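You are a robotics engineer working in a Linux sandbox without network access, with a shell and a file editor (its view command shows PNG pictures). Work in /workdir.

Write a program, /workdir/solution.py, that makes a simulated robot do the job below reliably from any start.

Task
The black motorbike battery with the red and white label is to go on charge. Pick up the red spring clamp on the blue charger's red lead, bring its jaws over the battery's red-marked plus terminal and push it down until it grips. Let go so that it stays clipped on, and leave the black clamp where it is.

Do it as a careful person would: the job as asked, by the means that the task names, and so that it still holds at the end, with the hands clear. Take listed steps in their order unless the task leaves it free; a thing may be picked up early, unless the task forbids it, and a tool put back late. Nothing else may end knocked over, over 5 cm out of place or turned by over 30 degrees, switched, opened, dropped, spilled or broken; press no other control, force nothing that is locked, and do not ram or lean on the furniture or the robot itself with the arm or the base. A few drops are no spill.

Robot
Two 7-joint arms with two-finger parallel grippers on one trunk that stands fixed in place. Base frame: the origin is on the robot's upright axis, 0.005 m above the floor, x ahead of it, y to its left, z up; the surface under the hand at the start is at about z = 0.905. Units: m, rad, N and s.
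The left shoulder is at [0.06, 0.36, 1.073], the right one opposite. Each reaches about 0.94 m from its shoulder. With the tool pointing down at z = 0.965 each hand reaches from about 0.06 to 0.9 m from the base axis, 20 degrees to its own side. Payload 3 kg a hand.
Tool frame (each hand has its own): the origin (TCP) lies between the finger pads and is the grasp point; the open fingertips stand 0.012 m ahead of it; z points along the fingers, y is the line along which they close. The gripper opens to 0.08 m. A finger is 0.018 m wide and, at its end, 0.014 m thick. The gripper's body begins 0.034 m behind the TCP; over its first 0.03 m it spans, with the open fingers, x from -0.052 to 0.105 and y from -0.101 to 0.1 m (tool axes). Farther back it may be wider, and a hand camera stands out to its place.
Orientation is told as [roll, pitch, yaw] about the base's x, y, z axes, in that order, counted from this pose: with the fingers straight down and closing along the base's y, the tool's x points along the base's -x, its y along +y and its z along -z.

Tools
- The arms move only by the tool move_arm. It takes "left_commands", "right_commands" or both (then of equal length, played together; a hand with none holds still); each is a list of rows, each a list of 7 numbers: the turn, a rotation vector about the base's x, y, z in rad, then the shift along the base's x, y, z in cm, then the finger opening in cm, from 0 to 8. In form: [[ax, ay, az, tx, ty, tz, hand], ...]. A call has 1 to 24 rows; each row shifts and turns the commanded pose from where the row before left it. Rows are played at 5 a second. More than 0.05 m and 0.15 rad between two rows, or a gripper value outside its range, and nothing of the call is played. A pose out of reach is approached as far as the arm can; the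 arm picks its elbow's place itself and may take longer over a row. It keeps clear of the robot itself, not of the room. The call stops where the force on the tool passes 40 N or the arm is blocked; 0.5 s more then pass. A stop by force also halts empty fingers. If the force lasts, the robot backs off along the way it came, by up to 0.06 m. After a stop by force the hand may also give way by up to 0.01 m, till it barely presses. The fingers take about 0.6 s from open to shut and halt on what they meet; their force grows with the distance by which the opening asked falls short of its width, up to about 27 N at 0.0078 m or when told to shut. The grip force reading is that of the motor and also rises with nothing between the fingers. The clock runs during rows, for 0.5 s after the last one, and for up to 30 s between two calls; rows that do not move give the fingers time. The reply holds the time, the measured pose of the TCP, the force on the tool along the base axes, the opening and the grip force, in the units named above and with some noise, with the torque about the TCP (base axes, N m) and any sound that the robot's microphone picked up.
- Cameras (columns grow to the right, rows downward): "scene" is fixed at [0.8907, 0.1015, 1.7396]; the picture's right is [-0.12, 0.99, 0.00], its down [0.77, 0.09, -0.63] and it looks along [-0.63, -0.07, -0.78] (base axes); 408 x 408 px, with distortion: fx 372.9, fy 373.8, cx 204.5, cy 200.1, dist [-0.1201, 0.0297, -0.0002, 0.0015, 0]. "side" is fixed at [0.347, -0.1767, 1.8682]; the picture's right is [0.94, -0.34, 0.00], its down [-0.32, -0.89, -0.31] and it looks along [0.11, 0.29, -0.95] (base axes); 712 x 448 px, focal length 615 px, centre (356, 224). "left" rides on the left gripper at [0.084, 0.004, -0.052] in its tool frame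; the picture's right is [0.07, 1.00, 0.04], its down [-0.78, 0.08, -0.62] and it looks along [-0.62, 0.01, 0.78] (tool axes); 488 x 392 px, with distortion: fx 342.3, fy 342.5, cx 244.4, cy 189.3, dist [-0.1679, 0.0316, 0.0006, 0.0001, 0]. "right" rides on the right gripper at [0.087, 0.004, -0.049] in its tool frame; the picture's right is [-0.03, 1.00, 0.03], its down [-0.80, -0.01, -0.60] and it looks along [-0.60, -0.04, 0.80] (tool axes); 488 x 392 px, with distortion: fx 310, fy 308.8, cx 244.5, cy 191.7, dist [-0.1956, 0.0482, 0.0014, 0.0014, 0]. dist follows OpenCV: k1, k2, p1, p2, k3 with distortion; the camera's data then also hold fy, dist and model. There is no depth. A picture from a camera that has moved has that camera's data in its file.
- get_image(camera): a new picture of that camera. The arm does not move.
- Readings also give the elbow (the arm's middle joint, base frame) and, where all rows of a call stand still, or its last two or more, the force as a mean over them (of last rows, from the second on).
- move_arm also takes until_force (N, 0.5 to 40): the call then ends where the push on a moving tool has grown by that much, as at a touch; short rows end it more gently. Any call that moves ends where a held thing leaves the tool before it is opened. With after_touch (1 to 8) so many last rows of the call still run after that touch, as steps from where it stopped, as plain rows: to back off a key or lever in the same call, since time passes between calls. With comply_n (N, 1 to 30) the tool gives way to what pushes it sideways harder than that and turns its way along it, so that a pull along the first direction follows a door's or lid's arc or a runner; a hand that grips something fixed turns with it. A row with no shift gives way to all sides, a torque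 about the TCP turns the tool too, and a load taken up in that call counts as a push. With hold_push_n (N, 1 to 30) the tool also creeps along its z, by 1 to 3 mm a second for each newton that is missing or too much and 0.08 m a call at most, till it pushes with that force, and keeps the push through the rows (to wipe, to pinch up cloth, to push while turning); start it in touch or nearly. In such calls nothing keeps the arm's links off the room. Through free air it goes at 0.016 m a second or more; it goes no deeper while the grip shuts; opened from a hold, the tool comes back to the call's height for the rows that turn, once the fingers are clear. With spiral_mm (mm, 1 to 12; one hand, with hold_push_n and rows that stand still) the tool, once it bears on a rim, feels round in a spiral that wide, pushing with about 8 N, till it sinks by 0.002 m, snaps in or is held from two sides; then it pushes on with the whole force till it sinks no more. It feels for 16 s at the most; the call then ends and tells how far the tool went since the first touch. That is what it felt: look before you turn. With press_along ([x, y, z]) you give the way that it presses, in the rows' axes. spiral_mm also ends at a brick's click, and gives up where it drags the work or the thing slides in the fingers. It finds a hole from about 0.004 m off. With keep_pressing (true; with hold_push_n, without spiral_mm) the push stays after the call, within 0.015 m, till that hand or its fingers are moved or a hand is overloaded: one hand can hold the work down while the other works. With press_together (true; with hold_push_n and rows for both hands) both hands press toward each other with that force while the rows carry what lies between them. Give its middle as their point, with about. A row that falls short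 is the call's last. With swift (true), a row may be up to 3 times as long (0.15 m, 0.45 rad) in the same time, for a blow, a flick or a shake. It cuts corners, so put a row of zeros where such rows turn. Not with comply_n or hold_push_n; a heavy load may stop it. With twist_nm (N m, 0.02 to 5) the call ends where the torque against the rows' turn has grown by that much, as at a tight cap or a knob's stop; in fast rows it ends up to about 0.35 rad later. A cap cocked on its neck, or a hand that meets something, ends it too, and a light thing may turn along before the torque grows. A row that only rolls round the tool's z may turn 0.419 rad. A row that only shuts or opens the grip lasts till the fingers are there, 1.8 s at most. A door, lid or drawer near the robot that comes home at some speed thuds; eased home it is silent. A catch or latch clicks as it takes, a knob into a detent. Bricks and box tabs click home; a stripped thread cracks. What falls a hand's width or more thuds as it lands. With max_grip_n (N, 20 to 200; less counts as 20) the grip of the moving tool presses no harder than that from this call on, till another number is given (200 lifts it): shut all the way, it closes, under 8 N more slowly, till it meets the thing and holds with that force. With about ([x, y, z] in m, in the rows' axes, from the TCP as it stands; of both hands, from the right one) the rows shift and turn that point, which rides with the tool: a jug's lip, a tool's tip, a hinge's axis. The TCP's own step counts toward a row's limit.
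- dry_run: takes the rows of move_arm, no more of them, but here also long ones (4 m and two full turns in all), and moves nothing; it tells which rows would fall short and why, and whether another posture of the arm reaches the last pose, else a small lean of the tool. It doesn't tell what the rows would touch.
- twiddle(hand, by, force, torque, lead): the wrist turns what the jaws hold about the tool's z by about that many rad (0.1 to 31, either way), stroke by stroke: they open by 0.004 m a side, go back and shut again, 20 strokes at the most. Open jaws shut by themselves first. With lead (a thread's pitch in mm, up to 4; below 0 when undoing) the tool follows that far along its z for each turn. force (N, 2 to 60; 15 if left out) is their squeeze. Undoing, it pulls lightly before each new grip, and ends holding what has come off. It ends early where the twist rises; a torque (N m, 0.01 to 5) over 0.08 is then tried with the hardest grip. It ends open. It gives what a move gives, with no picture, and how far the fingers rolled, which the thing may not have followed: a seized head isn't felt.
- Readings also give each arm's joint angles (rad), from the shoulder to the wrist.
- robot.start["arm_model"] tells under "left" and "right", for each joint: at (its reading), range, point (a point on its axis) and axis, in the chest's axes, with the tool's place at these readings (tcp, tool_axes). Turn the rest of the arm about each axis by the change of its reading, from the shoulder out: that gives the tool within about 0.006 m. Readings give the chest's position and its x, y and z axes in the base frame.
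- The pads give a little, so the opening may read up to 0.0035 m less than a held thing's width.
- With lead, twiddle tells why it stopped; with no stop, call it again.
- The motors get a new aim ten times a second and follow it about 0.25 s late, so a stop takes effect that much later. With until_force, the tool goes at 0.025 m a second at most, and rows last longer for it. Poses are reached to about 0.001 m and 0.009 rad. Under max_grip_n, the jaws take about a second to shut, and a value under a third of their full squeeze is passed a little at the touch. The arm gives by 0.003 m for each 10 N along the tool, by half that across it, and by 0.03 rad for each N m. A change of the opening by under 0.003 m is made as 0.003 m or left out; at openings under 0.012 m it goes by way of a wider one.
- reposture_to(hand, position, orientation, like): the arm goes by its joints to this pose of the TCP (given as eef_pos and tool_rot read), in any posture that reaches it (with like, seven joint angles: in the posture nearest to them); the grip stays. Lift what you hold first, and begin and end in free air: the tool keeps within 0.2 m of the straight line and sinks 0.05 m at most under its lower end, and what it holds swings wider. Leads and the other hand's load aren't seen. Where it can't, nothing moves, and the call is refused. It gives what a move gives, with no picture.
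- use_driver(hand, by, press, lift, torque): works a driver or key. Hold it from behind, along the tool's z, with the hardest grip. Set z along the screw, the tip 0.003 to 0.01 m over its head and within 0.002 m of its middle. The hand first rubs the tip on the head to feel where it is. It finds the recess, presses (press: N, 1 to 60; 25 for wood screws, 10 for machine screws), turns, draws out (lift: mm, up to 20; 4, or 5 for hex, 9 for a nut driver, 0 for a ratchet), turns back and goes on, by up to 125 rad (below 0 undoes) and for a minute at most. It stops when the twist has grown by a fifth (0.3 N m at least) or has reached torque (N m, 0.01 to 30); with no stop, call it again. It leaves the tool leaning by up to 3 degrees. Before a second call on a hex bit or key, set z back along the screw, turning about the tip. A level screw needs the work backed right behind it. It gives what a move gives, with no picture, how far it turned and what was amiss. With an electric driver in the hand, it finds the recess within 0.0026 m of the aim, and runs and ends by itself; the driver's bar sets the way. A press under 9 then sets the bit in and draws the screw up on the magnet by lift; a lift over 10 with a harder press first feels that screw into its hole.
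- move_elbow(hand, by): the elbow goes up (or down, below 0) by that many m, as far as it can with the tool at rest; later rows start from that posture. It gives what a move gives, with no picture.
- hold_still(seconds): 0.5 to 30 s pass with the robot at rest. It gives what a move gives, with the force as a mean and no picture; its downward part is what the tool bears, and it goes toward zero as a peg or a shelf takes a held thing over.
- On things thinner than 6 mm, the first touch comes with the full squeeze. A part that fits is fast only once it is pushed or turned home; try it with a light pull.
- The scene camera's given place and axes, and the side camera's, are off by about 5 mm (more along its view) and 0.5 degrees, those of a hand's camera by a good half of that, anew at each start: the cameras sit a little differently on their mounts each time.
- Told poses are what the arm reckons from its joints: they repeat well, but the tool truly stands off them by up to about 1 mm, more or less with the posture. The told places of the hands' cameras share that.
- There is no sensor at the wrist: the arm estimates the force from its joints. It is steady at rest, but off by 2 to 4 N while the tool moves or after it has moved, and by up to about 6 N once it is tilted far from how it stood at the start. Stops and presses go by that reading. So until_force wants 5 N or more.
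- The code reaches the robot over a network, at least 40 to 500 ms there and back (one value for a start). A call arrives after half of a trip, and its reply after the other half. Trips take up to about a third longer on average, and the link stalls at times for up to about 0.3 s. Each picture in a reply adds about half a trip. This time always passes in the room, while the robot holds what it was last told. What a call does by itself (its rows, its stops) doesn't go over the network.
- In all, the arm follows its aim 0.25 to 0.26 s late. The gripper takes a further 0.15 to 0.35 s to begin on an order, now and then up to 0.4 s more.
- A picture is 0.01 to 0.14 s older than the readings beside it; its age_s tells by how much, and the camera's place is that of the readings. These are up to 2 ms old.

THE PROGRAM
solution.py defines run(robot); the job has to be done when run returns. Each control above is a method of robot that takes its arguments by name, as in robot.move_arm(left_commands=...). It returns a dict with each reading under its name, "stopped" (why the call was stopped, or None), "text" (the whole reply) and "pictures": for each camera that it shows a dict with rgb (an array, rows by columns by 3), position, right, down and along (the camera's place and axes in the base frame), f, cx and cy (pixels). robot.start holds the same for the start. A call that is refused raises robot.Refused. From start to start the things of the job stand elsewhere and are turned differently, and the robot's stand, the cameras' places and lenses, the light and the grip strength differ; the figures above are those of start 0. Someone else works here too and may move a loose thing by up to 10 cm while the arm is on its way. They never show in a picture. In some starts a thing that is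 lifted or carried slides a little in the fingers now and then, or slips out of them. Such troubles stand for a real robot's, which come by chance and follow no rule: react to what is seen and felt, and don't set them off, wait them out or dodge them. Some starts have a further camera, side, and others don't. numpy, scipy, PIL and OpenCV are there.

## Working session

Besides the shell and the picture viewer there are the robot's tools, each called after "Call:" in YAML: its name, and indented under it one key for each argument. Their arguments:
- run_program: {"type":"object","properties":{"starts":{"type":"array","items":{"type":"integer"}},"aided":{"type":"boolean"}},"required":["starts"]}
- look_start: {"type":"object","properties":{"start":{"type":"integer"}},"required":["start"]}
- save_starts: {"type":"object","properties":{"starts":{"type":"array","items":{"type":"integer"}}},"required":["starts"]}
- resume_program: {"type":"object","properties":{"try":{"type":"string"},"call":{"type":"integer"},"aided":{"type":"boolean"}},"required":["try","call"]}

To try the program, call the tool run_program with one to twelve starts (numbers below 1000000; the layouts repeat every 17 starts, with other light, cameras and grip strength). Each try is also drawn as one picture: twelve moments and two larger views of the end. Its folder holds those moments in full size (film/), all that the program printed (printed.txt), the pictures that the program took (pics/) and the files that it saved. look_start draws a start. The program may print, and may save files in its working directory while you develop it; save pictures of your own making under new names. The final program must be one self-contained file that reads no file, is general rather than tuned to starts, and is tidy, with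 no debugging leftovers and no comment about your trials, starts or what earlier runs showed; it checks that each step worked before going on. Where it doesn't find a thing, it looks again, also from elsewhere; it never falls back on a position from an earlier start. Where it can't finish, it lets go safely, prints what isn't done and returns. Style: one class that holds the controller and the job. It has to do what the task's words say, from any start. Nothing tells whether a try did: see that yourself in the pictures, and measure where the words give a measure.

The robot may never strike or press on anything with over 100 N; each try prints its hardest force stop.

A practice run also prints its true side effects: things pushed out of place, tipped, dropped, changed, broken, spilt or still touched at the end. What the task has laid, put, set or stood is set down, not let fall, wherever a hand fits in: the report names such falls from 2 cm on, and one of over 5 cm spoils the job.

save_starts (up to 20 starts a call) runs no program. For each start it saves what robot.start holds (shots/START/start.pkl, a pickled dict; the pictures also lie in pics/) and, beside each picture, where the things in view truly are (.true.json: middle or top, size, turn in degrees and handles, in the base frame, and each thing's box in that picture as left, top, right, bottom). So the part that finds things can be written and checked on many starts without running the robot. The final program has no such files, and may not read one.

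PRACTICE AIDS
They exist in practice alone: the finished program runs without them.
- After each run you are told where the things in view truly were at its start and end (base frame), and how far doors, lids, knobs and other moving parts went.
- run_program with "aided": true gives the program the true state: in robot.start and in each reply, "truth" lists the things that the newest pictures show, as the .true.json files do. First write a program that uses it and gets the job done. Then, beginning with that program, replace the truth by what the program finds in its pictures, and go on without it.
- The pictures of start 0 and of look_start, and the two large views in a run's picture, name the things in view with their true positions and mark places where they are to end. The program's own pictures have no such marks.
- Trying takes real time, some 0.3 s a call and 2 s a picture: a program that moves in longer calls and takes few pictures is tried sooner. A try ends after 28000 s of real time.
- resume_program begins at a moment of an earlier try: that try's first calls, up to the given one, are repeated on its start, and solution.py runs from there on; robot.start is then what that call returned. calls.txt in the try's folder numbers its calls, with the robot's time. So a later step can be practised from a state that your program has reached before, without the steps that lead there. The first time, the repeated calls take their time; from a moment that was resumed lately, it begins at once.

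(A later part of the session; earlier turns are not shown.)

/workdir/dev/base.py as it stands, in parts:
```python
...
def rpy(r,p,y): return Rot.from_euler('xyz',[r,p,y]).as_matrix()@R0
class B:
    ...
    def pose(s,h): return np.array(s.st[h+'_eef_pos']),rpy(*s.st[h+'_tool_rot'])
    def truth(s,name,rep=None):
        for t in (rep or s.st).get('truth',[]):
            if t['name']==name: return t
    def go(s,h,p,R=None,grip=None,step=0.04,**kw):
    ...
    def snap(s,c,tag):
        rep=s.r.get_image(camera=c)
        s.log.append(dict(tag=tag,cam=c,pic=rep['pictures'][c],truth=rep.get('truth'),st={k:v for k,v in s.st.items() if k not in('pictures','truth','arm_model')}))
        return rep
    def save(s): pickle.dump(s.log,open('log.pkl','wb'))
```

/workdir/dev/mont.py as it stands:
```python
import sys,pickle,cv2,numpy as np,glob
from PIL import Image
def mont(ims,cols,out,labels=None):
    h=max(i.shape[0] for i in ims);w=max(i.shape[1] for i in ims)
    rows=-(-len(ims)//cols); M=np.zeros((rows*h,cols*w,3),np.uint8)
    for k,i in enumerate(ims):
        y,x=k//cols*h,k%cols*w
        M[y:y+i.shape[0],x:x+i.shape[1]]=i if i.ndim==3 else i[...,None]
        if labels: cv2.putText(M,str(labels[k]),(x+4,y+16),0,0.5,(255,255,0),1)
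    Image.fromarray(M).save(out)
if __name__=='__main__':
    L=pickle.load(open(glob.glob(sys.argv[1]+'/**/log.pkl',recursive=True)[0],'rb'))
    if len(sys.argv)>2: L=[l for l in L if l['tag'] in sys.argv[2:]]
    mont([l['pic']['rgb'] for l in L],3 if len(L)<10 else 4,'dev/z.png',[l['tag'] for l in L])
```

Call:
run_program:
  starts: [0]
  aided: true

```text
start 0: the program ran to its end; ended at 38 s after 34 calls; force stops 0; side effects: none; picture: runs/003_start0/film.png
truly, at the start (base frame, m): motorbike battery middle [0.491, 0.099, 0.967], turned 108.0 degrees; tail light bulb middle [0.55, 0.297, 0.928], turned -133.0 degrees; black charging clamp middle [0.574, 0.216, 0.937], turned -88.0 degrees; spark test button middle [0.6, 0.397, 0.941], slid to -0.0 (shut 0.0, open 0.005); used spark plug middle [0.516, 0.439, 0.953], turned -88.0 degrees; battery pack middle [0.532, -0.257, 0.934], turned -94.0 degrees; battery pack middle [0.577, -0.149, 0.934], turned -92.0 degrees; fuse middle [0.52, 0.221, 0.907], turned -110.0 degrees; new spark plug middle [0.514, 0.479, 0.953], turned -88.0 degrees; spark plug stand middle [0.515, 0.459, 0.924], turned -88.0 degrees; red charging clamp middle [0.584, -0.053, 0.937], turned -88.0 degrees; plug blast button middle [0.595, 0.527, 0.945], slid to -0.0 (shut 0.0, open 0.005); open parts bin middle [0.936, 0.214, 1.22], turned -88.0 degrees; black charging lead middle [0.725, 0.19, 0.909]; sooty spark plug middle [0.513, 0.519, 0.953], turned -88.0 degrees; tester switch middle [0.783, -0.171, 0.975], turned to -0.0 degrees (shut 0.0, open 50.0)
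truly, at the end (base frame, m): motorbike battery middle [0.491, 0.099, 0.967], turned 108.0 degrees; black charging clamp middle [0.574, 0.216, 0.937], turned -88.0 degrees; fuse middle [0.52, 0.221, 0.907], turned -110.0 degrees; tail light bulb middle [0.55, 0.297, 0.928], turned -133.0 degrees; red charging clamp middle [0.569, -0.05, 0.937], turned -92.0 degrees; used spark plug middle [0.516, 0.439, 0.953], turned -88.0 degrees; new spark plug middle [0.514, 0.479, 0.953], turned -88.0 degrees; black charging lead middle [0.725, 0.19, 0.909]; spark test button middle [0.6, 0.397, 0.941], slid to -0.0 (shut 0.0, open 0.005); sooty spark plug middle [0.513, 0.519, 0.953], turned -88.0 degrees; spark plug stand middle [0.515, 0.459, 0.924], turned -88.0 degrees; plug blast button middle [0.595, 0.527, 0.945], slid to -0.0 (shut 0.0, open 0.005); charger voltage dial middle [0.784, 0.059, 0.965], turned to 0.0 degrees (shut 0.0, open 60.0); battery pack middle [0.577, -0.149, 0.934], turned -92.0 degrees; battery charger switch middle [0.786, -0.016, 0.998], turned to -0.0 degrees (shut 0.0, open 50.0); socket drawer middle [0.395, 0.29, 0.77], slid to 0.0 (shut 0.0, open 0.416)
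truly, parts that move: spark test button slides from 0 (shut) to 5 (open) mm: -0 at the start, -0 to -0 on the way, -0 at the end; plug blast button slides from 0 (shut) to 5 (open) mm: -0 at the start, -0 to -0 on the way, -0 at the end; tester switch turns from 0 (shut) to 50 (open) degrees: -0 at the start, -0 to -0 on the way, -0 at the end; battery charger switch turns from 0 (shut) to 50 (open) degrees: -0 at the start, -0 to -0 on the way, -0 at the end; charger voltage dial turns from 0 (shut) to 60 (open) degrees: 0 at the start, 0 to 0 on the way, 0 at the end; socket drawer slides from 0 (shut) to 416 (open) mm: 0 at the start, 0 to 0 on the way, 0 at the end
5] F [1.0, 0.8, 1.9] [0.03, -0.1, -0.01] gap 0.0 20.6 ([0.569, -0.05, 0.937], -92.0, 0, [0.905, 0.97]) {}
push11 t 28.4 None [0.4737, 0.1513, 1.0485] [0.0, 0.002, 0.035] F [0.7, -0.3, 2.0] [0.17, -0.08, -0.01] gap 0.0 21.7 ([0.569, -0.05, 0.937], -92.0, 0, [0.905, 0.97]) {}
push12 t 29.6 None [0.4737, 0.1513, 1.0471] [0.0, 0.002, 0.035] F [1.7, -0.1, 2.2] [0.16, -0.05, -0.02] gap 0.0 21.6 ([0.569, -0.05, 0.937], -92.0, 0, [0.905, 0.97]) {}
push13 t 30.7 None [0.4737, 0.1515, 1.0447] [0.0, 0.002, 0.035] F [-0.4, 1.0, 0.5] [-0.01, -0.15, 0.02] gap 0.0 21.4 ([0.569, -0.05, 0.937], -92.0, 0, [0.905, 0.97]) {}
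time_s: 30.7
left_eef_pos: [0.5, 0.4196, 1.2501]
left_tool_rot: [0.0, 0.0, 0.0]
left_wrist_force: [-2.0, 1.0, 1.4]
left_mean force: [-1.98, 0.91, 1.35]
left_wrist_torque: [-0.22, -0.2, 0.06]
left_finger_gap: 0.08
left_gripper_force: 0.1
left_joint angles: [-0.014, -0.356, -0.098, 1.984, -0.035, 1.511, -0.103]
left_elbow: [0.027, 0.368, 1.3981]
right_eef_pos: [0.4737, 0.1515, 1.0447]
right_tool_rot: [0.0, 0.002, 0.035]
right_wrist_force: [-0.4, 1.0, 0.5]
right_mean force: [-0.4, 0.66, 0.7]
right_wrist_torque: [-0.01, -0.15, 0.02]
right_finger_gap: 0.0
right_gripper_force: 21.4
right_joint angles: [0.564, 0.379, 0.38, 1.651, -0.15, 1.141, 0.948]
right_elbow: [0.203, -0.234, 1.338]
right joints allow a turn about the tool's z of: [1.222, -4.887]
chest position: [-0.0, -0.0, 1.073]
chest axes: [[1.0, 0.0, 0.0], [0.0, 1.0, 0.0], [0.0, 0.0, 1.0]]
 t None None [0.4737, 0.1515, 1.0447] [0.0, 0.002, 0.035] F [-0.4, 1.0, 0.5] [-0.01, -0.15, 0.02] gap 0.0 21.4 ([0.569, -0.05, 0.937], -92.0, 0, [0.905, 0.97]) {'taken': ''}
open t 32.6 None [0.4739, 0.1515, 1.0446] [0.0, -0.005, 0.035] F [-0.1, 0.6, 3.1] [0.05, -0.08, 0.1] gap 0.0401 0.0 ([0.569, -0.05, 0.937], -92.0, 0, [0.905, 0.97]) {}
up t 34.2 None [0.4734, 0.1512, 1.1249] [0.0, 0.004, 0.035] F [-0.2, -0.1, 1.0] [0.08, -0.12, -0.08] gap 0.0401 0.1 ([0.569, -0.05, 0.937], -92.0, 0, [0.905, 0.97]) {}
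 t None None [0.4734, 0.1512, 1.1249] [0.0, 0.004, 0.035] F [-0.2, -0.1, 1.0] [0.08, -0.12, -0.08] gap 0.0401 0.1 ([0.569, -0.05, 0.937], -92.0, 0, [0.905, 0.97]) {'taken': ''}
up t 37.3 None [0.4749, 0.1514, 1.1044] [-0.002, -0.005, 1.407] F [0.0, 1.0, 1.5] [0.02, -0.15, -0.1] gap 0.0401 0.1 ([0.569, -0.05, 0.937], -92.0, 0, [0.905, 0.97]) {}
 t None None [0.4749, 0.1514, 1.1044] [-0.002, -0.005, 1.407] F [0.0, 1.0, 1.5] [0.02, -0.15, -0.1] gap 0.0401 0.1 ([0.569, -0.05, 0.937], -92.0, 0, [0.905, 0.97]) {'taken': ''}
```

```bash
cd /workdir && head -8 runs/003_start0/printed.txt; python3 dev/mont.py runs/003_start0 pre held up
```

```text
down t 5.0 None [0.5833, -0.0533, 0.9431] [-0.002, -0.005, 0.035] F [1.0, 0.2, 3.0] [0.02, 0.1, 0.08] gap 0.0401 0.0 ([0.584, -0.053, 0.937], -88.0, 0, [0.905, 0.97]) {}
shut t 6.7 None [0.5833, -0.0533, 0.9431] [-0.002, -0.005, 0.035] F [1.0, 0.2, 3.0] [0.02, 0.1, 0.08] gap 0.0401 0.0 ([0.584, -0.053, 0.937], -88.0, 0, [0.905, 0.97]) {}
held t None None [0.5833, -0.0534, 0.9431] [-0.002, -0.005, 0.035] F [1.0, 0.1, 2.8] [0.03, 0.11, 0.07] gap 0.022 26.9 ([0.584, -0.053, 0.937], -88.0, 0, [0.905, 0.97]) {'taken': ''}
STOP stopped in row 6 (right hand): the held thing left the tool; the commanded pose is now the measured one
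up t 9.6 stopped in row 6 (right hand): the held thing left the tool; the commanded pose is now the measured one [0.5842, -0.0538, 1.0398] [0.0, 0.002, 0.035] F [1.5, 0.5, 0.9] [-0.01, 0.04, 0.02] gap 0.0 20.4 ([0.569, -0.05, 0.937], -92.0, 0, [0.905, 0.97]) {}
 t None None [0.5842, -0.0538, 1.0398] [0.0, 0.002, 0.035] F [1.5, 0.5, 0.9] [-0.01, 0.04, 0.02] gap 0.0 20.4 ([0.569, -0.05, 0.937], -92.0, 0, [0.905, 0.97]) {'taken': ''}
over t 12.9 None [0.474, 0.1517, 1.1048] [-0.002, 0.002, 0.035] F [0.6, 1.1, 1.1] [-0.04, -0.09, 0.05] gap 0.0 21.2 ([0.569, -0.05, 0.937], -92.0, 0, [0.905, 0.97]) {}
 t None None [0.474, 0.1517, 1.1048] [-0.002, 0.002, 0.035] F [0.6, 1.1, 1.1] [-0.04, -0.09, 0.05] gap 0.0 21.2 ([0.569, -0.05, 0.937], -92.0, 0, [0.905, 0.97]) {'taken': ''}
```

View /workdir/dev/z.png

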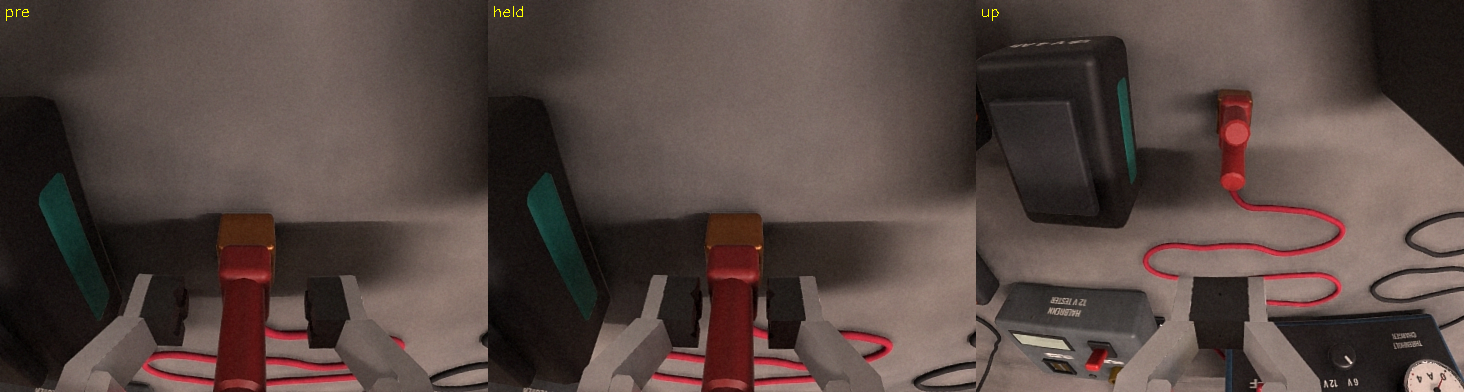

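```bash
cd /workdir && cat >> dev/base.py <<'E'
def show(b,tag,rep):
    b.st.update(rep)
    c=b.truth('red charging clamp',rep)
    print(tag,'t',rep.get('time_s'),rep.get('stopped'),b.st['right_eef_pos'],b.st['right_tool_rot'],'F',b.st['right_wrist_force'],b.st['right_wrist_torque'],'gap',b.st['right_finger_gap'],b.st['right_gripper_force'],c and (c['centre'],c['yaw'],c['tilt'],c['foot_top_z']),{k:v for k,v in rep.items() if not k.startswith(('left','right','chest','truth','pic','text','time','stopped','taken'))})
def grip(b,g,n=3):
    b.grip['right']=g; rep=b.r.move_arm(right_commands=[[0,0,0,0,0,0,g]]*n); b.st.update(rep); return rep
E
cat dev/base.py > solution.py; cat >> solution.py <<'E'
def run(robot):
    b=B(robot)
    b.go('left',[0.5,0.42,1.25])
    c=b.truth('red charging clamp');z0=c['foot_top_z'][0]
    for dy in (0,90):
      for h in (0.07,0.06,0.05,0.04,0.034):
        c=b.truth('red charging clamp'); C=np.array(c['centre'])
        if c['tilt']>5: b.save(); return
        R=rpy(0,0,np.radians(c['yaw']+90+dy))
        if h==0.07: b.go('right',[C[0],C[1],z0+0.12],R,grip=6)
        b.go('right',[C[0],C[1],z0+h],R,step=.02)
        show(b,f'shut {dy} {h}',grip(b,0,5)); b.snap('right',f's{dy}_{h}')
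        if h in(0.05,0.034):
            show(b,'  up',b.go('right',[C[0],C[1],z0+h+.015],R,step=.004))
            show(b,'  hold',robot.hold_still(seconds=2))
            show(b,'  dn',b.go('right',[C[0],C[1],z0+h],R,step=.004))
        grip(b,6)
      b.go('right',[C[0],C[1],z0+0.12],R,grip=6)
    b.save()
E
```

```text
(no output)
```

Call:
run_program:
  starts: [0]
  aided: true

```text
start 0: the program ran to its end; ended at 78 s after 57 calls; force stops 0; side effects: none; picture: runs/004_start0/film.png
truly, at the start (base frame, m): motorbike battery middle [0.491, 0.099, 0.967], turned 108.0 degrees; tail light bulb middle [0.55, 0.297, 0.928], turned -133.0 degrees; black charging clamp middle [0.574, 0.216, 0.937], turned -88.0 degrees; spark test button middle [0.6, 0.397, 0.941], slid to -0.0 (shut 0.0, open 0.005); used spark plug middle [0.516, 0.439, 0.953], turned -88.0 degrees; battery pack middle [0.532, -0.257, 0.934], turned -94.0 degrees; battery pack middle [0.577, -0.149, 0.934], turned -92.0 degrees; fuse middle [0.52, 0.221, 0.907], turned -110.0 degrees; new spark plug middle [0.514, 0.479, 0.953], turned -88.0 degrees; spark plug stand middle [0.515, 0.459, 0.924], turned -88.0 degrees; red charging clamp middle [0.584, -0.053, 0.937], turned -88.0 degrees; plug blast button middle [0.595, 0.527, 0.945], slid to -0.0 (shut 0.0, open 0.005); open parts bin middle [0.936, 0.214, 1.22], turned -88.0 degrees; black charging lead middle [0.725, 0.19, 0.909]; sooty spark plug middle [0.513, 0.519, 0.953], turned -88.0 degrees; tester switch middle [0.783, -0.171, 0.975], turned to -0.0 degrees (shut 0.0, open 50.0)
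truly, at the end (base frame, m): motorbike battery middle [0.491, 0.099, 0.967], turned 108.0 degrees; red charging clamp middle [0.579, -0.055, 0.937], turned -89.0 degrees; battery pack middle [0.577, -0.149, 0.934], turned -92.0 degrees; red charging lead middle [0.732, -0.036, 0.909]; battery charger switch middle [0.786, -0.016, 0.998], turned to -0.0 degrees (shut 0.0, open 50.0); battery pack middle [0.532, -0.257, 0.934], turned -94.0 degrees; tester switch middle [0.783, -0.171, 0.975], turned to -0.0 degrees (shut 0.0, open 50.0); charger voltage dial middle [0.784, 0.059, 0.965], turned to 0.0 degrees (shut 0.0, open 60.0); black charging clamp middle [0.574, 0.216, 0.937], turned -88.0 degrees; fuse middle [0.52, 0.221, 0.907], turned -110.0 degrees; black charging lead middle [0.725, 0.19, 0.909]; used spark plug middle [0.516, 0.439, 0.953], turned -88.0 degrees; battery charger middle [0.85, 0.071, 1.002], turned -88.0 degrees; new spark plug middle [0.514, 0.479, 0.953], turned -88.0 degrees; sooty spark plug middle [0.513, 0.519, 0.953], turned -88.0 degrees; spark test button middle [0.6, 0.397, 0.941], slid to -0.0 (shut 0.0, open 0.005)
truly, parts that move: spark test button slides from 0 (shut) to 5 (open) mm: -0 at the start, -0 to -0 on the way, -0 at the end; plug blast button slides from 0 (shut) to 5 (open) mm: -0 at the start, -0 to -0 on the way, -0 at the end; tester switch turns from 0 (shut) to 50 (open) degrees: -0 at the start, -0 to -0 on the way, -0 at the end; battery charger switch turns from 0 (shut) to 50 (open) degrees: -0 at the start, -0 to -0 on the way, -0 at the end; charger voltage dial turns from 0 (shut) to 60 (open) degrees: 0 at the start, 0 to 0 on the way, 0 at the end
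8.0, 0, [0.905, 0.97]) {}
  up t 32.9 None [0.5825, -0.053, 0.9534] [-0.003, 0.003, 0.035] F [0.7, 1.8, -0.6] [0.02, 0.02, -0.07] gap 0.022 26.9 ([0.583, -0.053, 0.952], -88.0, 1, [0.92, 0.985]) {}
  hold t 35.6 None [0.5826, -0.053, 0.9534] [-0.003, 0.003, 0.035] F [0.7, 1.8, -0.5] [0.01, 0.02, -0.06] gap 0.022 26.7 ([0.583, -0.053, 0.952], -88.0, 1, [0.92, 0.985]) {}
  dn t 37.0 None [0.5828, -0.0529, 0.9397] [-0.003, -0.005, 0.035] F [-0.2, 0.7, 0.6] [0.11, -0.1, 0.08] gap 0.022 26.9 ([0.583, -0.053, 0.939], -88.0, 1, [0.906, 0.971]) {}
shut 90 0.07 t 46.3 None [0.5837, -0.0544, 0.9755] [-0.007, 0.002, 1.607] F [1.3, 2.0, 0.9] [-0.21, 0.17, 0.03] gap 0.0312 26.8 ([0.583, -0.054, 0.938], -88.0, 0, [0.905, 0.97]) {}
shut 90 0.06 t 50.8 None [0.5821, -0.0537, 0.9642] [0.004, 0.004, 1.607] F [-0.3, -0.5, 0.7] [0.04, -0.08, 0.04] gap 0.0319 26.9 ([0.582, -0.054, 0.937], -88.0, 0, [0.905, 0.97]) {}
shut 90 0.05 t 55.5 None [0.5823, -0.0536, 0.9557] [0.003, -0.005, 1.607] F [0.9, 0.3, 1.2] [0.02, 0.11, -0.02] gap 0.0319 27.0 ([0.582, -0.054, 0.937], -88.0, 0, [0.905, 0.97]) {}
  up t 57.0 None [0.5819, -0.0545, 0.9698] [-0.005, 0.003, 1.599] F [1.0, 2.2, -1.9] [-0.14, 0.06, 0.04] gap 0.0319 27.2 ([0.582, -0.054, 0.951], -88.0, 1, [0.919, 0.984]) {}
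  hold t 59.6 None [0.5819, -0.0545, 0.9696] [-0.005, 0.003, 1.599] F [1.1, 2.1, -1.8] [-0.14, 0.06, 0.04] gap 0.0319 27.3 ([0.582, -0.054, 0.951], -88.0, 1, [0.918, 0.984]) {}
  dn t 61.0 None [0.5822, -0.0538, 0.9558] [0.0, -0.002, 1.609] F [0.3, -0.7, 2.4] [0.1, 0.0, 0.06] gap 0.0319 26.9 ([0.582, -0.054, 0.937], -88.0, 0, [0.905, 0.97]) {}
shut 90 0.04 t 65.2 None [0.5818, -0.054, 0.9442] [0.002, -0.002, 1.609] F [0.1, 1.4, 1.9] [-0.14, -0.1, -0.08] gap 0.0319 27.2 ([0.582, -0.054, 0.937], -88.0, 0, [0.905, 0.97]) {}
shut 90 0.034 t 69.7 None [0.5819, -0.0538, 0.9396] [0.0, 0.007, 1.601] F [0.5, 0.2, 1.3] [0.18, -0.06, 0.2] gap 0.0319 27.0 ([0.582, -0.054, 0.938], -88.0, 1, [0.905, 0.971]) {}
  up t 71.2 None [0.5817, -0.0545, 0.9542] [0.0, -0.002, 1.609] F [-0.1, 1.6, 0.6] [-0.11, -0.13, -0.04] gap 0.0319 27.5 ([0.582, -0.055, 0.952], -88.0, 2, [0.919, 0.985]) {}
  hold t 73.8 None [0.5817, -0.0545, 0.9541] [0.0, -0.002, 1.609] F [-0.1, 1.7, 0.6] [-0.11, -0.13, -0.05] gap 0.0319 27.5 ([0.582, -0.055, 0.952], -88.0, 2, [0.919, 0.985]) {}
  dn t 75.2 None [0.5818, -0.0545, 0.9395] [-0.002, -0.002, 1.609] F [-0.8, -0.1, 5.4] [0.0, -0.07, -0.04] gap 0.0319 26.9 ([0.582, -0.055, 0.938], -88.0, 1, [0.905, 0.971]) {}
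```

```bash
cd /workdir && cut -c1-230 runs/004_start0/printed.txt | head -11; python3 dev/mont.py runs/004_start0 s0_0.07 s0_0.05 s0_0.034 s90_0.07 s90_0.05 s90_0.034
```

```text
shut 0 0.07 t 6.7 None [0.5846, -0.0537, 0.9748] [0.0, 0.002, 0.033] F [0.1, 1.1, 1.6] [-0.12, -0.03, 0.0] gap 0.0213 27.1 ([0.584, -0.053, 0.937], -88.0, 0, [0.905, 0.97]) {}
shut 0 0.06 t 11.4 None [0.5841, -0.0526, 0.9649] [0.0, 0.002, 0.04] F [1.6, -0.3, 0.9] [0.11, 0.11, -0.07] gap 0.0215 27.1 ([0.584, -0.053, 0.937], -88.0, 0, [0.905, 0.97]) {}
shut 0 0.05 t 16.2 None [0.5841, -0.0533, 0.9546] [0.005, -0.005, 0.035] F [0.5, 0.1, 1.0] [-0.08, -0.05, 0.05] gap 0.022 27.2 ([0.584, -0.053, 0.938], -88.0, 0, [0.905, 0.97]) {}
  up t 17.8 None [0.5841, -0.0529, 0.9707] [0.005, 0.003, 0.035] F [0.3, -0.7, 1.4] [0.04, -0.16, -0.06] gap 0.022 27.4 ([0.584, -0.053, 0.954], -88.0, 1, [0.921, 0.987]) {}
  hold t 20.4 None [0.584, -0.053, 0.9704] [0.005, 0.003, 0.035] F [0.2, -0.7, 1.4] [0.05, -0.16, -0.05] gap 0.022 27.2 ([0.584, -0.053, 0.954], -88.0, 1, [0.921, 0.986]) {}
  dn t 21.8 None [0.5842, -0.0531, 0.9551] [-0.003, 0.002, 0.035] F [1.1, 0.2, 3.4] [0.07, -0.01, -0.07] gap 0.022 26.9 ([0.584, -0.053, 0.938], -88.0, 0, [0.906, 0.971]) {}
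shut 0 0.04 t 26.5 None [0.5831, -0.053, 0.9454] [-0.004, -0.005, 0.035] F [0.6, 0.7, 2.4] [0.0, -0.01, -0.03] gap 0.022 26.7 ([0.583, -0.053, 0.937], -88.0, 0, [0.905, 0.97]) {}
shut 0 0.034 t 31.4 None [0.5829, -0.0529, 0.9387] [0.005, 0.005, 0.035] F [2.5, 1.1, 0.8] [0.07, 0.11, 0.03] gap 0.022 26.6 ([0.583, -0.053, 0.937], -88.0, 0, [0.905, 0.97]) {}
  up t 32.9 None [0.5825, -0.053, 0.9534] [-0.003, 0.003, 0.035] F [0.7, 1.8, -0.6] [0.02, 0.02, -0.07] gap 0.022 26.9 ([0.583, -0.053, 0.952], -88.0, 1, [0.92, 0.985]) {}
  hold t 35.6 None [0.5826, -0.053, 0.9534] [-0.003, 0.003, 0.035] F [0.7, 1.8, -0.5] [0.01, 0.02, -0.06] gap 0.022 26.7 ([0.583, -0.053, 0.952], -88.0, 1, [0.92, 0.985]) {}
  dn t 37.0 None [0.5828, -0.0529, 0.9397] [-0.003, -0.005, 0.035] F [-0.2, 0.7, 0.6] [0.11, -0.1, 0.08] gap 0.022 26.9 ([0.583, -0.053, 0.939], -88.0, 1, [0.906, 0.971]) {}
```

View /workdir/dev/z.png

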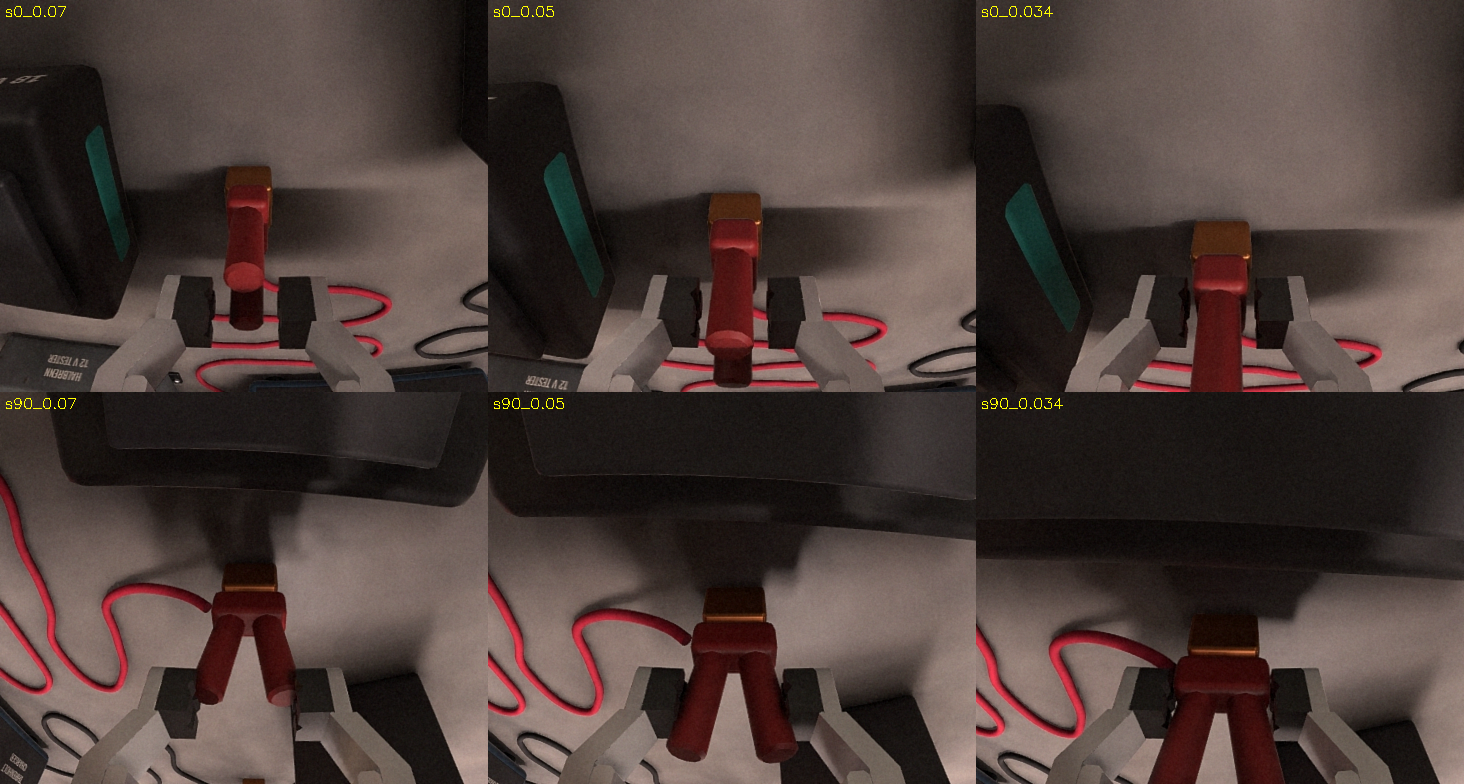

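```bash
cd /workdir && cat dev/base.py > solution.py; cat >> solution.py <<'E'
def run(robot):
    b=B(robot); H=0.04
    b.go('left',[0.5,0.42,1.25])
    b.go('right',[0.55,-0.05,1.25])
    for k in range(3):
        b.st.update(b.snap('right','look'))
        c=b.truth('red charging clamp'); bt=b.truth('motorbike battery')
        C=np.array(c['centre']); z0=c['foot_top_z'][0]
        if c['tilt']>5: b.save(); return
        R=rpy(0,0,np.radians(c['yaw']+90))
        b.go('right',[C[0],C[1],z0+0.11],R,grip=5)
        show(b,'down',b.go('right',[C[0],C[1],z0+H],R,step=.02))
        show(b,'shut',grip(b,0))
        rep=b.go('right',[C[0],C[1],z0+0.2],R,step=.01); show(b,'up',rep); b.snap('right','up')
        if rep['stopped']: b.go('right',[C[0],C[1],z0+0.25],R,grip=5); continue
        bt=b.truth('motorbike battery')
        a=np.radians(bt['yaw']); T=np.array(bt['centre'])+0.055*np.array([np.cos(a),np.sin(a),0]); zt=bt['foot_top_z'][1]
        rep=b.go('right',[T[0],T[1],z0+0.2],R,step=.02); show(b,'over',rep)
        if rep['stopped']: b.go('right',[C[0],C[1],z0+0.25],R,grip=5); continue
        break
    print(T,zt,b.truth('motorbike battery'))
    show(b,'over',b.go('right',[T[0],T[1],zt+H+0.004],R,step=.02)); b.snap('right','over2')
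    for i in range(14):
        rep=robot.move_arm(right_commands=[[0,0,0,0,0,-.2,0],[0]*7,[0]*7]); b.st.update(rep); show(b,'push%d'%i,rep)
        if rep['right_wrist_force'][2]>28: break
    b.snap('right','in')
    show(b,'open',grip(b,5)); p=b.pose('right')[0]
    show(b,'up',b.go('right',[p[0],p[1],z0+0.22],R,step=.02)); b.snap('right','end')
    show(b,'up',b.go('right',[p[0],p[1],z0+0.20],rpy(0,0,1.2),step=.02)); b.snap('right','end2')
    b.save()
E
```

```text
(no output)
```

Call:
run_program:
  starts: [0,3]
  aided: true

```text
start 0: the program ran to its end; ended at 35 s after 27 calls; force stops 0; side effects: none; picture: runs/005_start0/film.png
truly, at the start (base frame, m): motorbike battery middle [0.491, 0.099, 0.967], turned 108.0 degrees; tail light bulb middle [0.55, 0.297, 0.928], turned -133.0 degrees; black charging clamp middle [0.574, 0.216, 0.937], turned -88.0 degrees; spark test button middle [0.6, 0.397, 0.941], slid to -0.0 (shut 0.0, open 0.005); used spark plug middle [0.516, 0.439, 0.953], turned -88.0 degrees; battery pack middle [0.532, -0.257, 0.934], turned -94.0 degrees; battery pack middle [0.577, -0.149, 0.934], turned -92.0 degrees; fuse middle [0.52, 0.221, 0.907], turned -110.0 degrees; new spark plug middle [0.514, 0.479, 0.953], turned -88.0 degrees; spark plug stand middle [0.515, 0.459, 0.924], turned -88.0 degrees; red charging clamp middle [0.584, -0.053, 0.937], turned -88.0 degrees; plug blast button middle [0.595, 0.527, 0.945], slid to -0.0 (shut 0.0, open 0.005); open parts bin middle [0.936, 0.214, 1.22], turned -88.0 degrees; black charging lead middle [0.725, 0.19, 0.909]; sooty spark plug middle [0.513, 0.519, 0.953], turned -88.0 degrees; tester switch middle [0.783, -0.171, 0.975], turned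 to -0.0 degrees (shut 0.0, open 50.0)
truly, at the end (base frame, m): motorbike battery middle [0.491, 0.099, 0.967], turned 108.0 degrees; red charging clamp middle [0.474, 0.151, 1.062], turned -88.0 degrees; black charging clamp middle [0.574, 0.216, 0.937], turned -88.0 degrees; fuse middle [0.52, 0.221, 0.907], turned -110.0 degrees; tail light bulb middle [0.55, 0.297, 0.928], turned -133.0 degrees; red charging lead middle [0.681, 0.064, 0.949]; used spark plug middle [0.516, 0.439, 0.953], turned -88.0 degrees; new spark plug middle [0.514, 0.479, 0.953], turned -88.0 degrees; spark test button middle [0.6, 0.397, 0.941], slid to -0.0 (shut 0.0, open 0.005); black charging lead middle [0.725, 0.19, 0.909]; sooty spark plug middle [0.513, 0.519, 0.953], turned -88.0 degrees; spark plug stand middle [0.515, 0.459, 0.924], turned -88.0 degrees; plug blast button middle [0.595, 0.527, 0.945], slid to -0.0 (shut 0.0, open 0.005); charger voltage dial middle [0.784, 0.059, 0.965], turned to 0.0 degrees (shut 0.0, open 60.0); battery pack middle [0.577, -0.149, 0.934], turned -92.0 degrees; battery charger switch middle [0.786, -0.016, 0.998], turned to -0.0 degrees (shut 0.0, open 50.0)
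truly, parts that move: spark test button slides from 0 (shut) to 5 (open) mm: -0 at the start, -0 to -0 on the way, -0 at the end; plug blast button slides from 0 (shut) to 5 (open) mm: -0 at the start, -0 to -0 on the way, -0 at the end; tester switch turns from 0 (shut) to 50 (open) degrees: -0 at the start, -0 to -0 on the way, -0 at the end; battery charger switch turns from 0 (shut) to 50 (open) degrees: -0 at the start, -0 to -0 on the way, -0 at the end; charger voltage dial turns from 0 (shut) to 60 (open) degrees: 0 at the start, 0 to 0 on the way, 0 at the end; socket drawer slides from 0 (shut) to 416 (open) mm: 0 at the start, 0 to 0 on the way, 0 at the end
 0.967], 'size': [0.153, 0.09, 0.124], 'yaw': 108.0, 'tilt': 0, 'foot_top_z': [0.905, 1.029]}
over t 16.1 None [0.4748, 0.1521, 1.0722] [0.002, 0.002, 0.033] F [-0.3, -0.6, 1.8] [0.06, -0.05, 0.0] gap 0.022 26.7 ([0.476, 0.152, 1.065], -88.0, 3, [1.031, 1.098]) {}
push0 t 17.5 None [0.4745, 0.1521, 1.0715] [0.004, 0.002, 0.033] F [1.4, 0.7, 0.9] [-0.07, 0.13, 0.07] gap 0.022 27.3 ([0.475, 0.152, 1.064], -88.0, 3, [1.03, 1.097]) {}
push1 t 18.7 None [0.4746, 0.1518, 1.071] [0.0, -0.004, 0.04] F [0.0, 2.0, 3.8] [-0.06, -0.04, 0.11] gap 0.022 26.6 ([0.476, 0.152, 1.063], -88.0, 3, [1.03, 1.097]) {}
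push2 t 19.9 None [0.4749, 0.1521, 1.0707] [0.0, -0.005, 0.04] F [-0.4, 0.8, 7.3] [-0.1, -0.05, 0.11] gap 0.022 27.4 ([0.476, 0.152, 1.063], -88.0, 3, [1.03, 1.096]) {}
push3 t 21.1 None [0.4748, 0.152, 1.0705] [0.004, -0.005, 0.04] F [0.0, 1.4, 9.8] [-0.1, -0.03, 0.16] gap 0.022 27.1 ([0.475, 0.152, 1.063], -88.0, 2, [1.03, 1.096]) {}
push4 t 22.3 None [0.4749, 0.1523, 1.0703] [0.002, -0.007, 0.039] F [-0.3, -1.1, 13.5] [-0.12, 0.03, 0.12] gap 0.022 26.6 ([0.476, 0.152, 1.063], -88.0, 2, [1.029, 1.096]) {}
push5 t 23.5 None [0.4746, 0.152, 1.0702] [0.004, -0.01, 0.038] F [2.6, 0.7, 16.3] [-0.03, 0.18, 0.07] gap 0.022 27.0 ([0.475, 0.152, 1.063], -88.0, 2, [1.029, 1.096]) {}
push6 t 24.7 None [0.4744, 0.1516, 1.0694] [0.002, -0.01, 0.038] F [-2.1, -5.3, 19.1] [-0.1, 0.09, 0.09] gap 0.022 27.0 ([0.475, 0.152, 1.062], -88.0, 2, [1.029, 1.095]) {'heard': 'snap'}
push7 t 25.8 None [0.4744, 0.1516, 1.0694] [0.002, -0.01, 0.038] F [-1.3, -4.0, 21.6] [-0.12, 0.15, 0.08] gap 0.022 27.0 ([0.475, 0.152, 1.062], -88.0, 2, [1.029, 1.095]) {}
push8 t 27.0 None [0.4744, 0.1516, 1.0693] [0.002, -0.01, 0.038] F [-1.6, -4.7, 25.1] [-0.14, 0.17, 0.07] gap 0.022 26.7 ([0.475, 0.152, 1.062], -88.0, 2, [1.029, 1.095]) {}
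push9 t 28.2 None [0.4744, 0.1516, 1.0693] [0.004, -0.012, 0.038] F [-1.8, -5.4, 28.4] [-0.17, 0.19, 0.08] gap 0.022 27.0 ([0.475, 0.152, 1.062], -88.0, 2, [1.029, 1.095]) {}
open t 30.8 None [0.4743, 0.1512, 1.0693] [0.002, -0.016, 0.039] F [0.5, -0.5, 0.3] [0.13, 0.05, 0.09] gap 0.05 0.1 ([0.474, 0.151, 1.062], -88.0, 0, [1.029, 1.094]) {}
up t 32.0 None [0.4739, 0.1513, 1.1083] [-0.005, 0.012, 0.03] F [-0.1, 1.5, 1.9] [0.01, -0.07, 0.11] gap 0.05 0.1 ([0.474, 0.151, 1.062], -88.0, 0, [1.029, 1.094]) {}
up t 34.8 None [0.4742, 0.1516, 1.1061] [0.0, 0.002, 1.208] F [-0.6, 1.7, 0.3] [-0.09, -0.1, -0.08] gap 0.05 0.1 ([0.474, 0.151, 1.062], -88.0, 0, [1.029, 1.094]) {}

start 3: the program ran to its end; ended at 25 s after 18 calls; force stops 1, the hardest at 105 N; side effects: none; picture: runs/005_start3/film.png
truly, at the start (base frame, m): motorbike battery middle [0.434, -0.035, 0.973], turned 1.0 degrees; M6 x 20 bolt middle [0.925, 0.236, 1.21], turned -98.0 degrees; open parts bin middle [0.93, 0.191, 1.226], turned -89.0 degrees; open parts bin middle [0.927, 0.343, 1.226], turned -89.0 degrees; M6 x 20 bolt middle [0.934, 0.195, 1.21], turned -68.0 degrees; M6 x 20 bolt middle [0.928, 0.159, 1.21], turned -97.0 degrees; black charging clamp middle [0.567, 0.199, 0.943], turned -89.0 degrees; M6 x 20 bolt middle [0.966, 0.237, 1.21], turned -110.0 degrees; spark test button middle [0.596, 0.38, 0.947], slid to -0.0 (shut 0.0, open 0.005); battery pack middle [0.538, -0.291, 0.94], turned -73.0 degrees; ring terminal middle [0.933, 0.084, 1.208], turned -82.0 degrees; battery pack middle [0.565, -0.166, 0.94], turned -93.0 degrees; 5 a fuses drawer middle [0.934, -0.233, 1.247], slid to 0.0 (shut 0.0, open 0.112); tail light bulb middle [0.478, 0.3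, 0.934], turned -145.0 degrees; tester switch middle [0.77, -0.191, 0.981], turned to -0.0 degrees (shut 0.0, open 50.0); black charging lead middle [0.718, 0.17, 0.915]
truly, at the end (base frame, m): motorbike battery middle [0.434, -0.035, 0.973], turned 1.0 degrees; red charging clamp middle [0.489, -0.034, 1.068], turned -89.0 degrees; battery pack middle [0.565, -0.166, 0.94], turned -93.0 degrees; red charging lead middle [0.679, -0.037, 0.954]; black charging clamp middle [0.567, 0.199, 0.943], turned -89.0 degrees; used spark plug middle [0.513, 0.423, 0.959], turned -89.0 degrees; new spark plug middle [0.512, 0.463, 0.959], turned -89.0 degrees; battery charger switch middle [0.776, -0.036, 1.004], turned to -0.0 degrees (shut 0.0, open 50.0); sooty spark plug middle [0.511, 0.503, 0.959], turned -89.0 degrees; battery pack middle [0.538, -0.291, 0.94], turned -73.0 degrees; spark test button middle [0.596, 0.38, 0.947], slid to -0.0 (shut 0.0, open 0.005); spark plug stand middle [0.512, 0.443, 0.93], turned -89.0 degrees; plug blast button middle [0.593, 0.51, 0.951], slid to -0.0 (shut 0.0, open 0.005); charger voltage dial middle [0.775, 0.039, 0.971], turned to 0.0 degrees (shut 0.0, open 60.0); tail light bulb middle [0.478, 0.3, 0.934], turned -145.0 degrees; tester switch middle [0.77, -0.191, 0.981], turned to -0.0 degrees (shut 0.0, open 50.0)
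truly, parts that move: spark test button slides from 0 (shut) to 5 (open) mm: -0 at the start, -0 to -0 on the way, -0 at the end; 5 a fuses drawer slides from 0 (shut) to 112 (open) mm: 0 at the start, 0 to 0 on the way, 0 at the end; tester switch turns from 0 (shut) to 50 (open) degrees: -0 at the start, -0 to -0 on the way, -0 at the end; plug blast button slides from 0 (shut) to 5 (open) mm: -0 at the start, -0 to -0 on the way, -0 at the end; battery charger switch turns from 0 (shut) to 50 (open) degrees: -0 at the start, -0 to -0 on the way, -0 at the end; charger voltage dial turns from 0 (shut) to 60 (open) degrees: 0 at the start, 0 to 0 on the way, 0 at the end
STOP stopped in row 4 (right hand): the force on the tool passed its limit at 105 N (the readings are from after the stop); the commanded pose is now the measured one
down t 7.6 stopped in row 4 (right hand): the force on the tool passed its limit at 105 N (the readings are from after the stop); the commanded pose is now the measured one [0.5732, -0.0705, 0.9712] [0.0, 0.002, 0.019] F [-1.1, 0.2, -0.6] [-0.13, 0.0, -0.05] gap 0.05 0.1 ([0.573, -0.07, 0.943], -89.0, 0, [0.911, 0.976]) {'stops so far': '1, the hardest at 105 N'}
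shut t 9.5 None [0.5733, -0.0705, 0.9714] [0.0, 0.0, 0.019] F [-0.9, 0.4, -0.9] [-0.13, -0.01, -0.07] gap 0.0215 23.0 ([0.573, -0.07, 0.944], -89.0, 1, [0.911, 0.976]) {'stops so far': '1, the hardest at 105 N'}
up t 13.1 None [0.5724, -0.0708, 1.1124] [0.0, 0.0, 0.017] F [-0.4, 1.9, -0.7] [-0.17, -0.04, -0.08] gap 0.0215 22.8 ([0.572, -0.071, 1.084], -89.0, 1, [1.052, 1.117]) {'stops so far': '1, the hardest at 105 N'}
over t 15.1 None [0.4894, -0.0333, 1.1096] [0.0, 0.0, 0.017] F [1.8, 0.8, -0.4] [-0.1, 0.31, -0.07] gap 0.0215 22.7 ([0.489, -0.033, 1.082], -89.0, 1, [1.049, 1.114]) {'stops so far': '1, the hardest at 105 N'}
[ 0.48899162 -0.03404012  0.973     ] 1.035 {'name': 'motorbike battery', 'centre': [0.434, -0.035, 0.973], 'size': [0.153, 0.09, 0.124], 'yaw': 1.0, 'tilt': 0, 'foot_top_z': [0.911, 1.035]}
over t 16.3 None [0.4893, -0.0344, 1.0955] [0.004, -0.012, 0.017] F [-6.3, -6.8, 31.5] [-0.05, 0.08, 0.02] gap 0.0217 22.9 ([0.489, -0.034, 1.068], -89.0, 0, [1.035, 1.1]) {'heard': 'snap', 'stops so far': '1, the hardest at 105 N'}
push0 t 17.9 None [0.4891, -0.0344, 1.0947] [0.007, -0.014, 0.019] F [-7.0, -7.3, 33.6] [0.08, 0.07, 0.03] gap 0.0219 23.0 ([0.489, -0.034, 1.068], -89.0, 0, [1.035, 1.1]) {'stops so far': '1, the hardest at 105 N'}
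open t 20.9 None [0.4891, -0.0345, 1.0947] [0.009, -0.014, 0.019] F [-0.6, -1.2, 1.1] [0.07, 0.03, 0.0] gap 0.0498 0.0 ([0.489, -0.034, 1.068], -89.0, 0, [1.035, 1.1]) {'stops so far': '1, the hardest at 105 N'}
up t 22.0 None [0.489, -0.0345, 1.1139] [-0.011, 0.013, 0.019] F [0.1, 0.8, -0.5] [-0.06, 0.07, -0.2] gap 0.0498 0.1 ([0.489, -0.034, 1.068], -89.0, 0, [1.035, 1.1]) {'stops so far': '1, the hardest at 105 N'}
up t 25.0 None [0.4893, -0.0345, 1.1108] [0.005, 0.0, 1.199] F [-0.4, -0.5, -0.3] [0.12, -0.02, -0.17] gap 0.0498 0.1 ([0.489, -0.034, 1.068], -89.0, 0, [1.035, 1.1]) {'stops so far': '1, the hardest at 105 N'}
```

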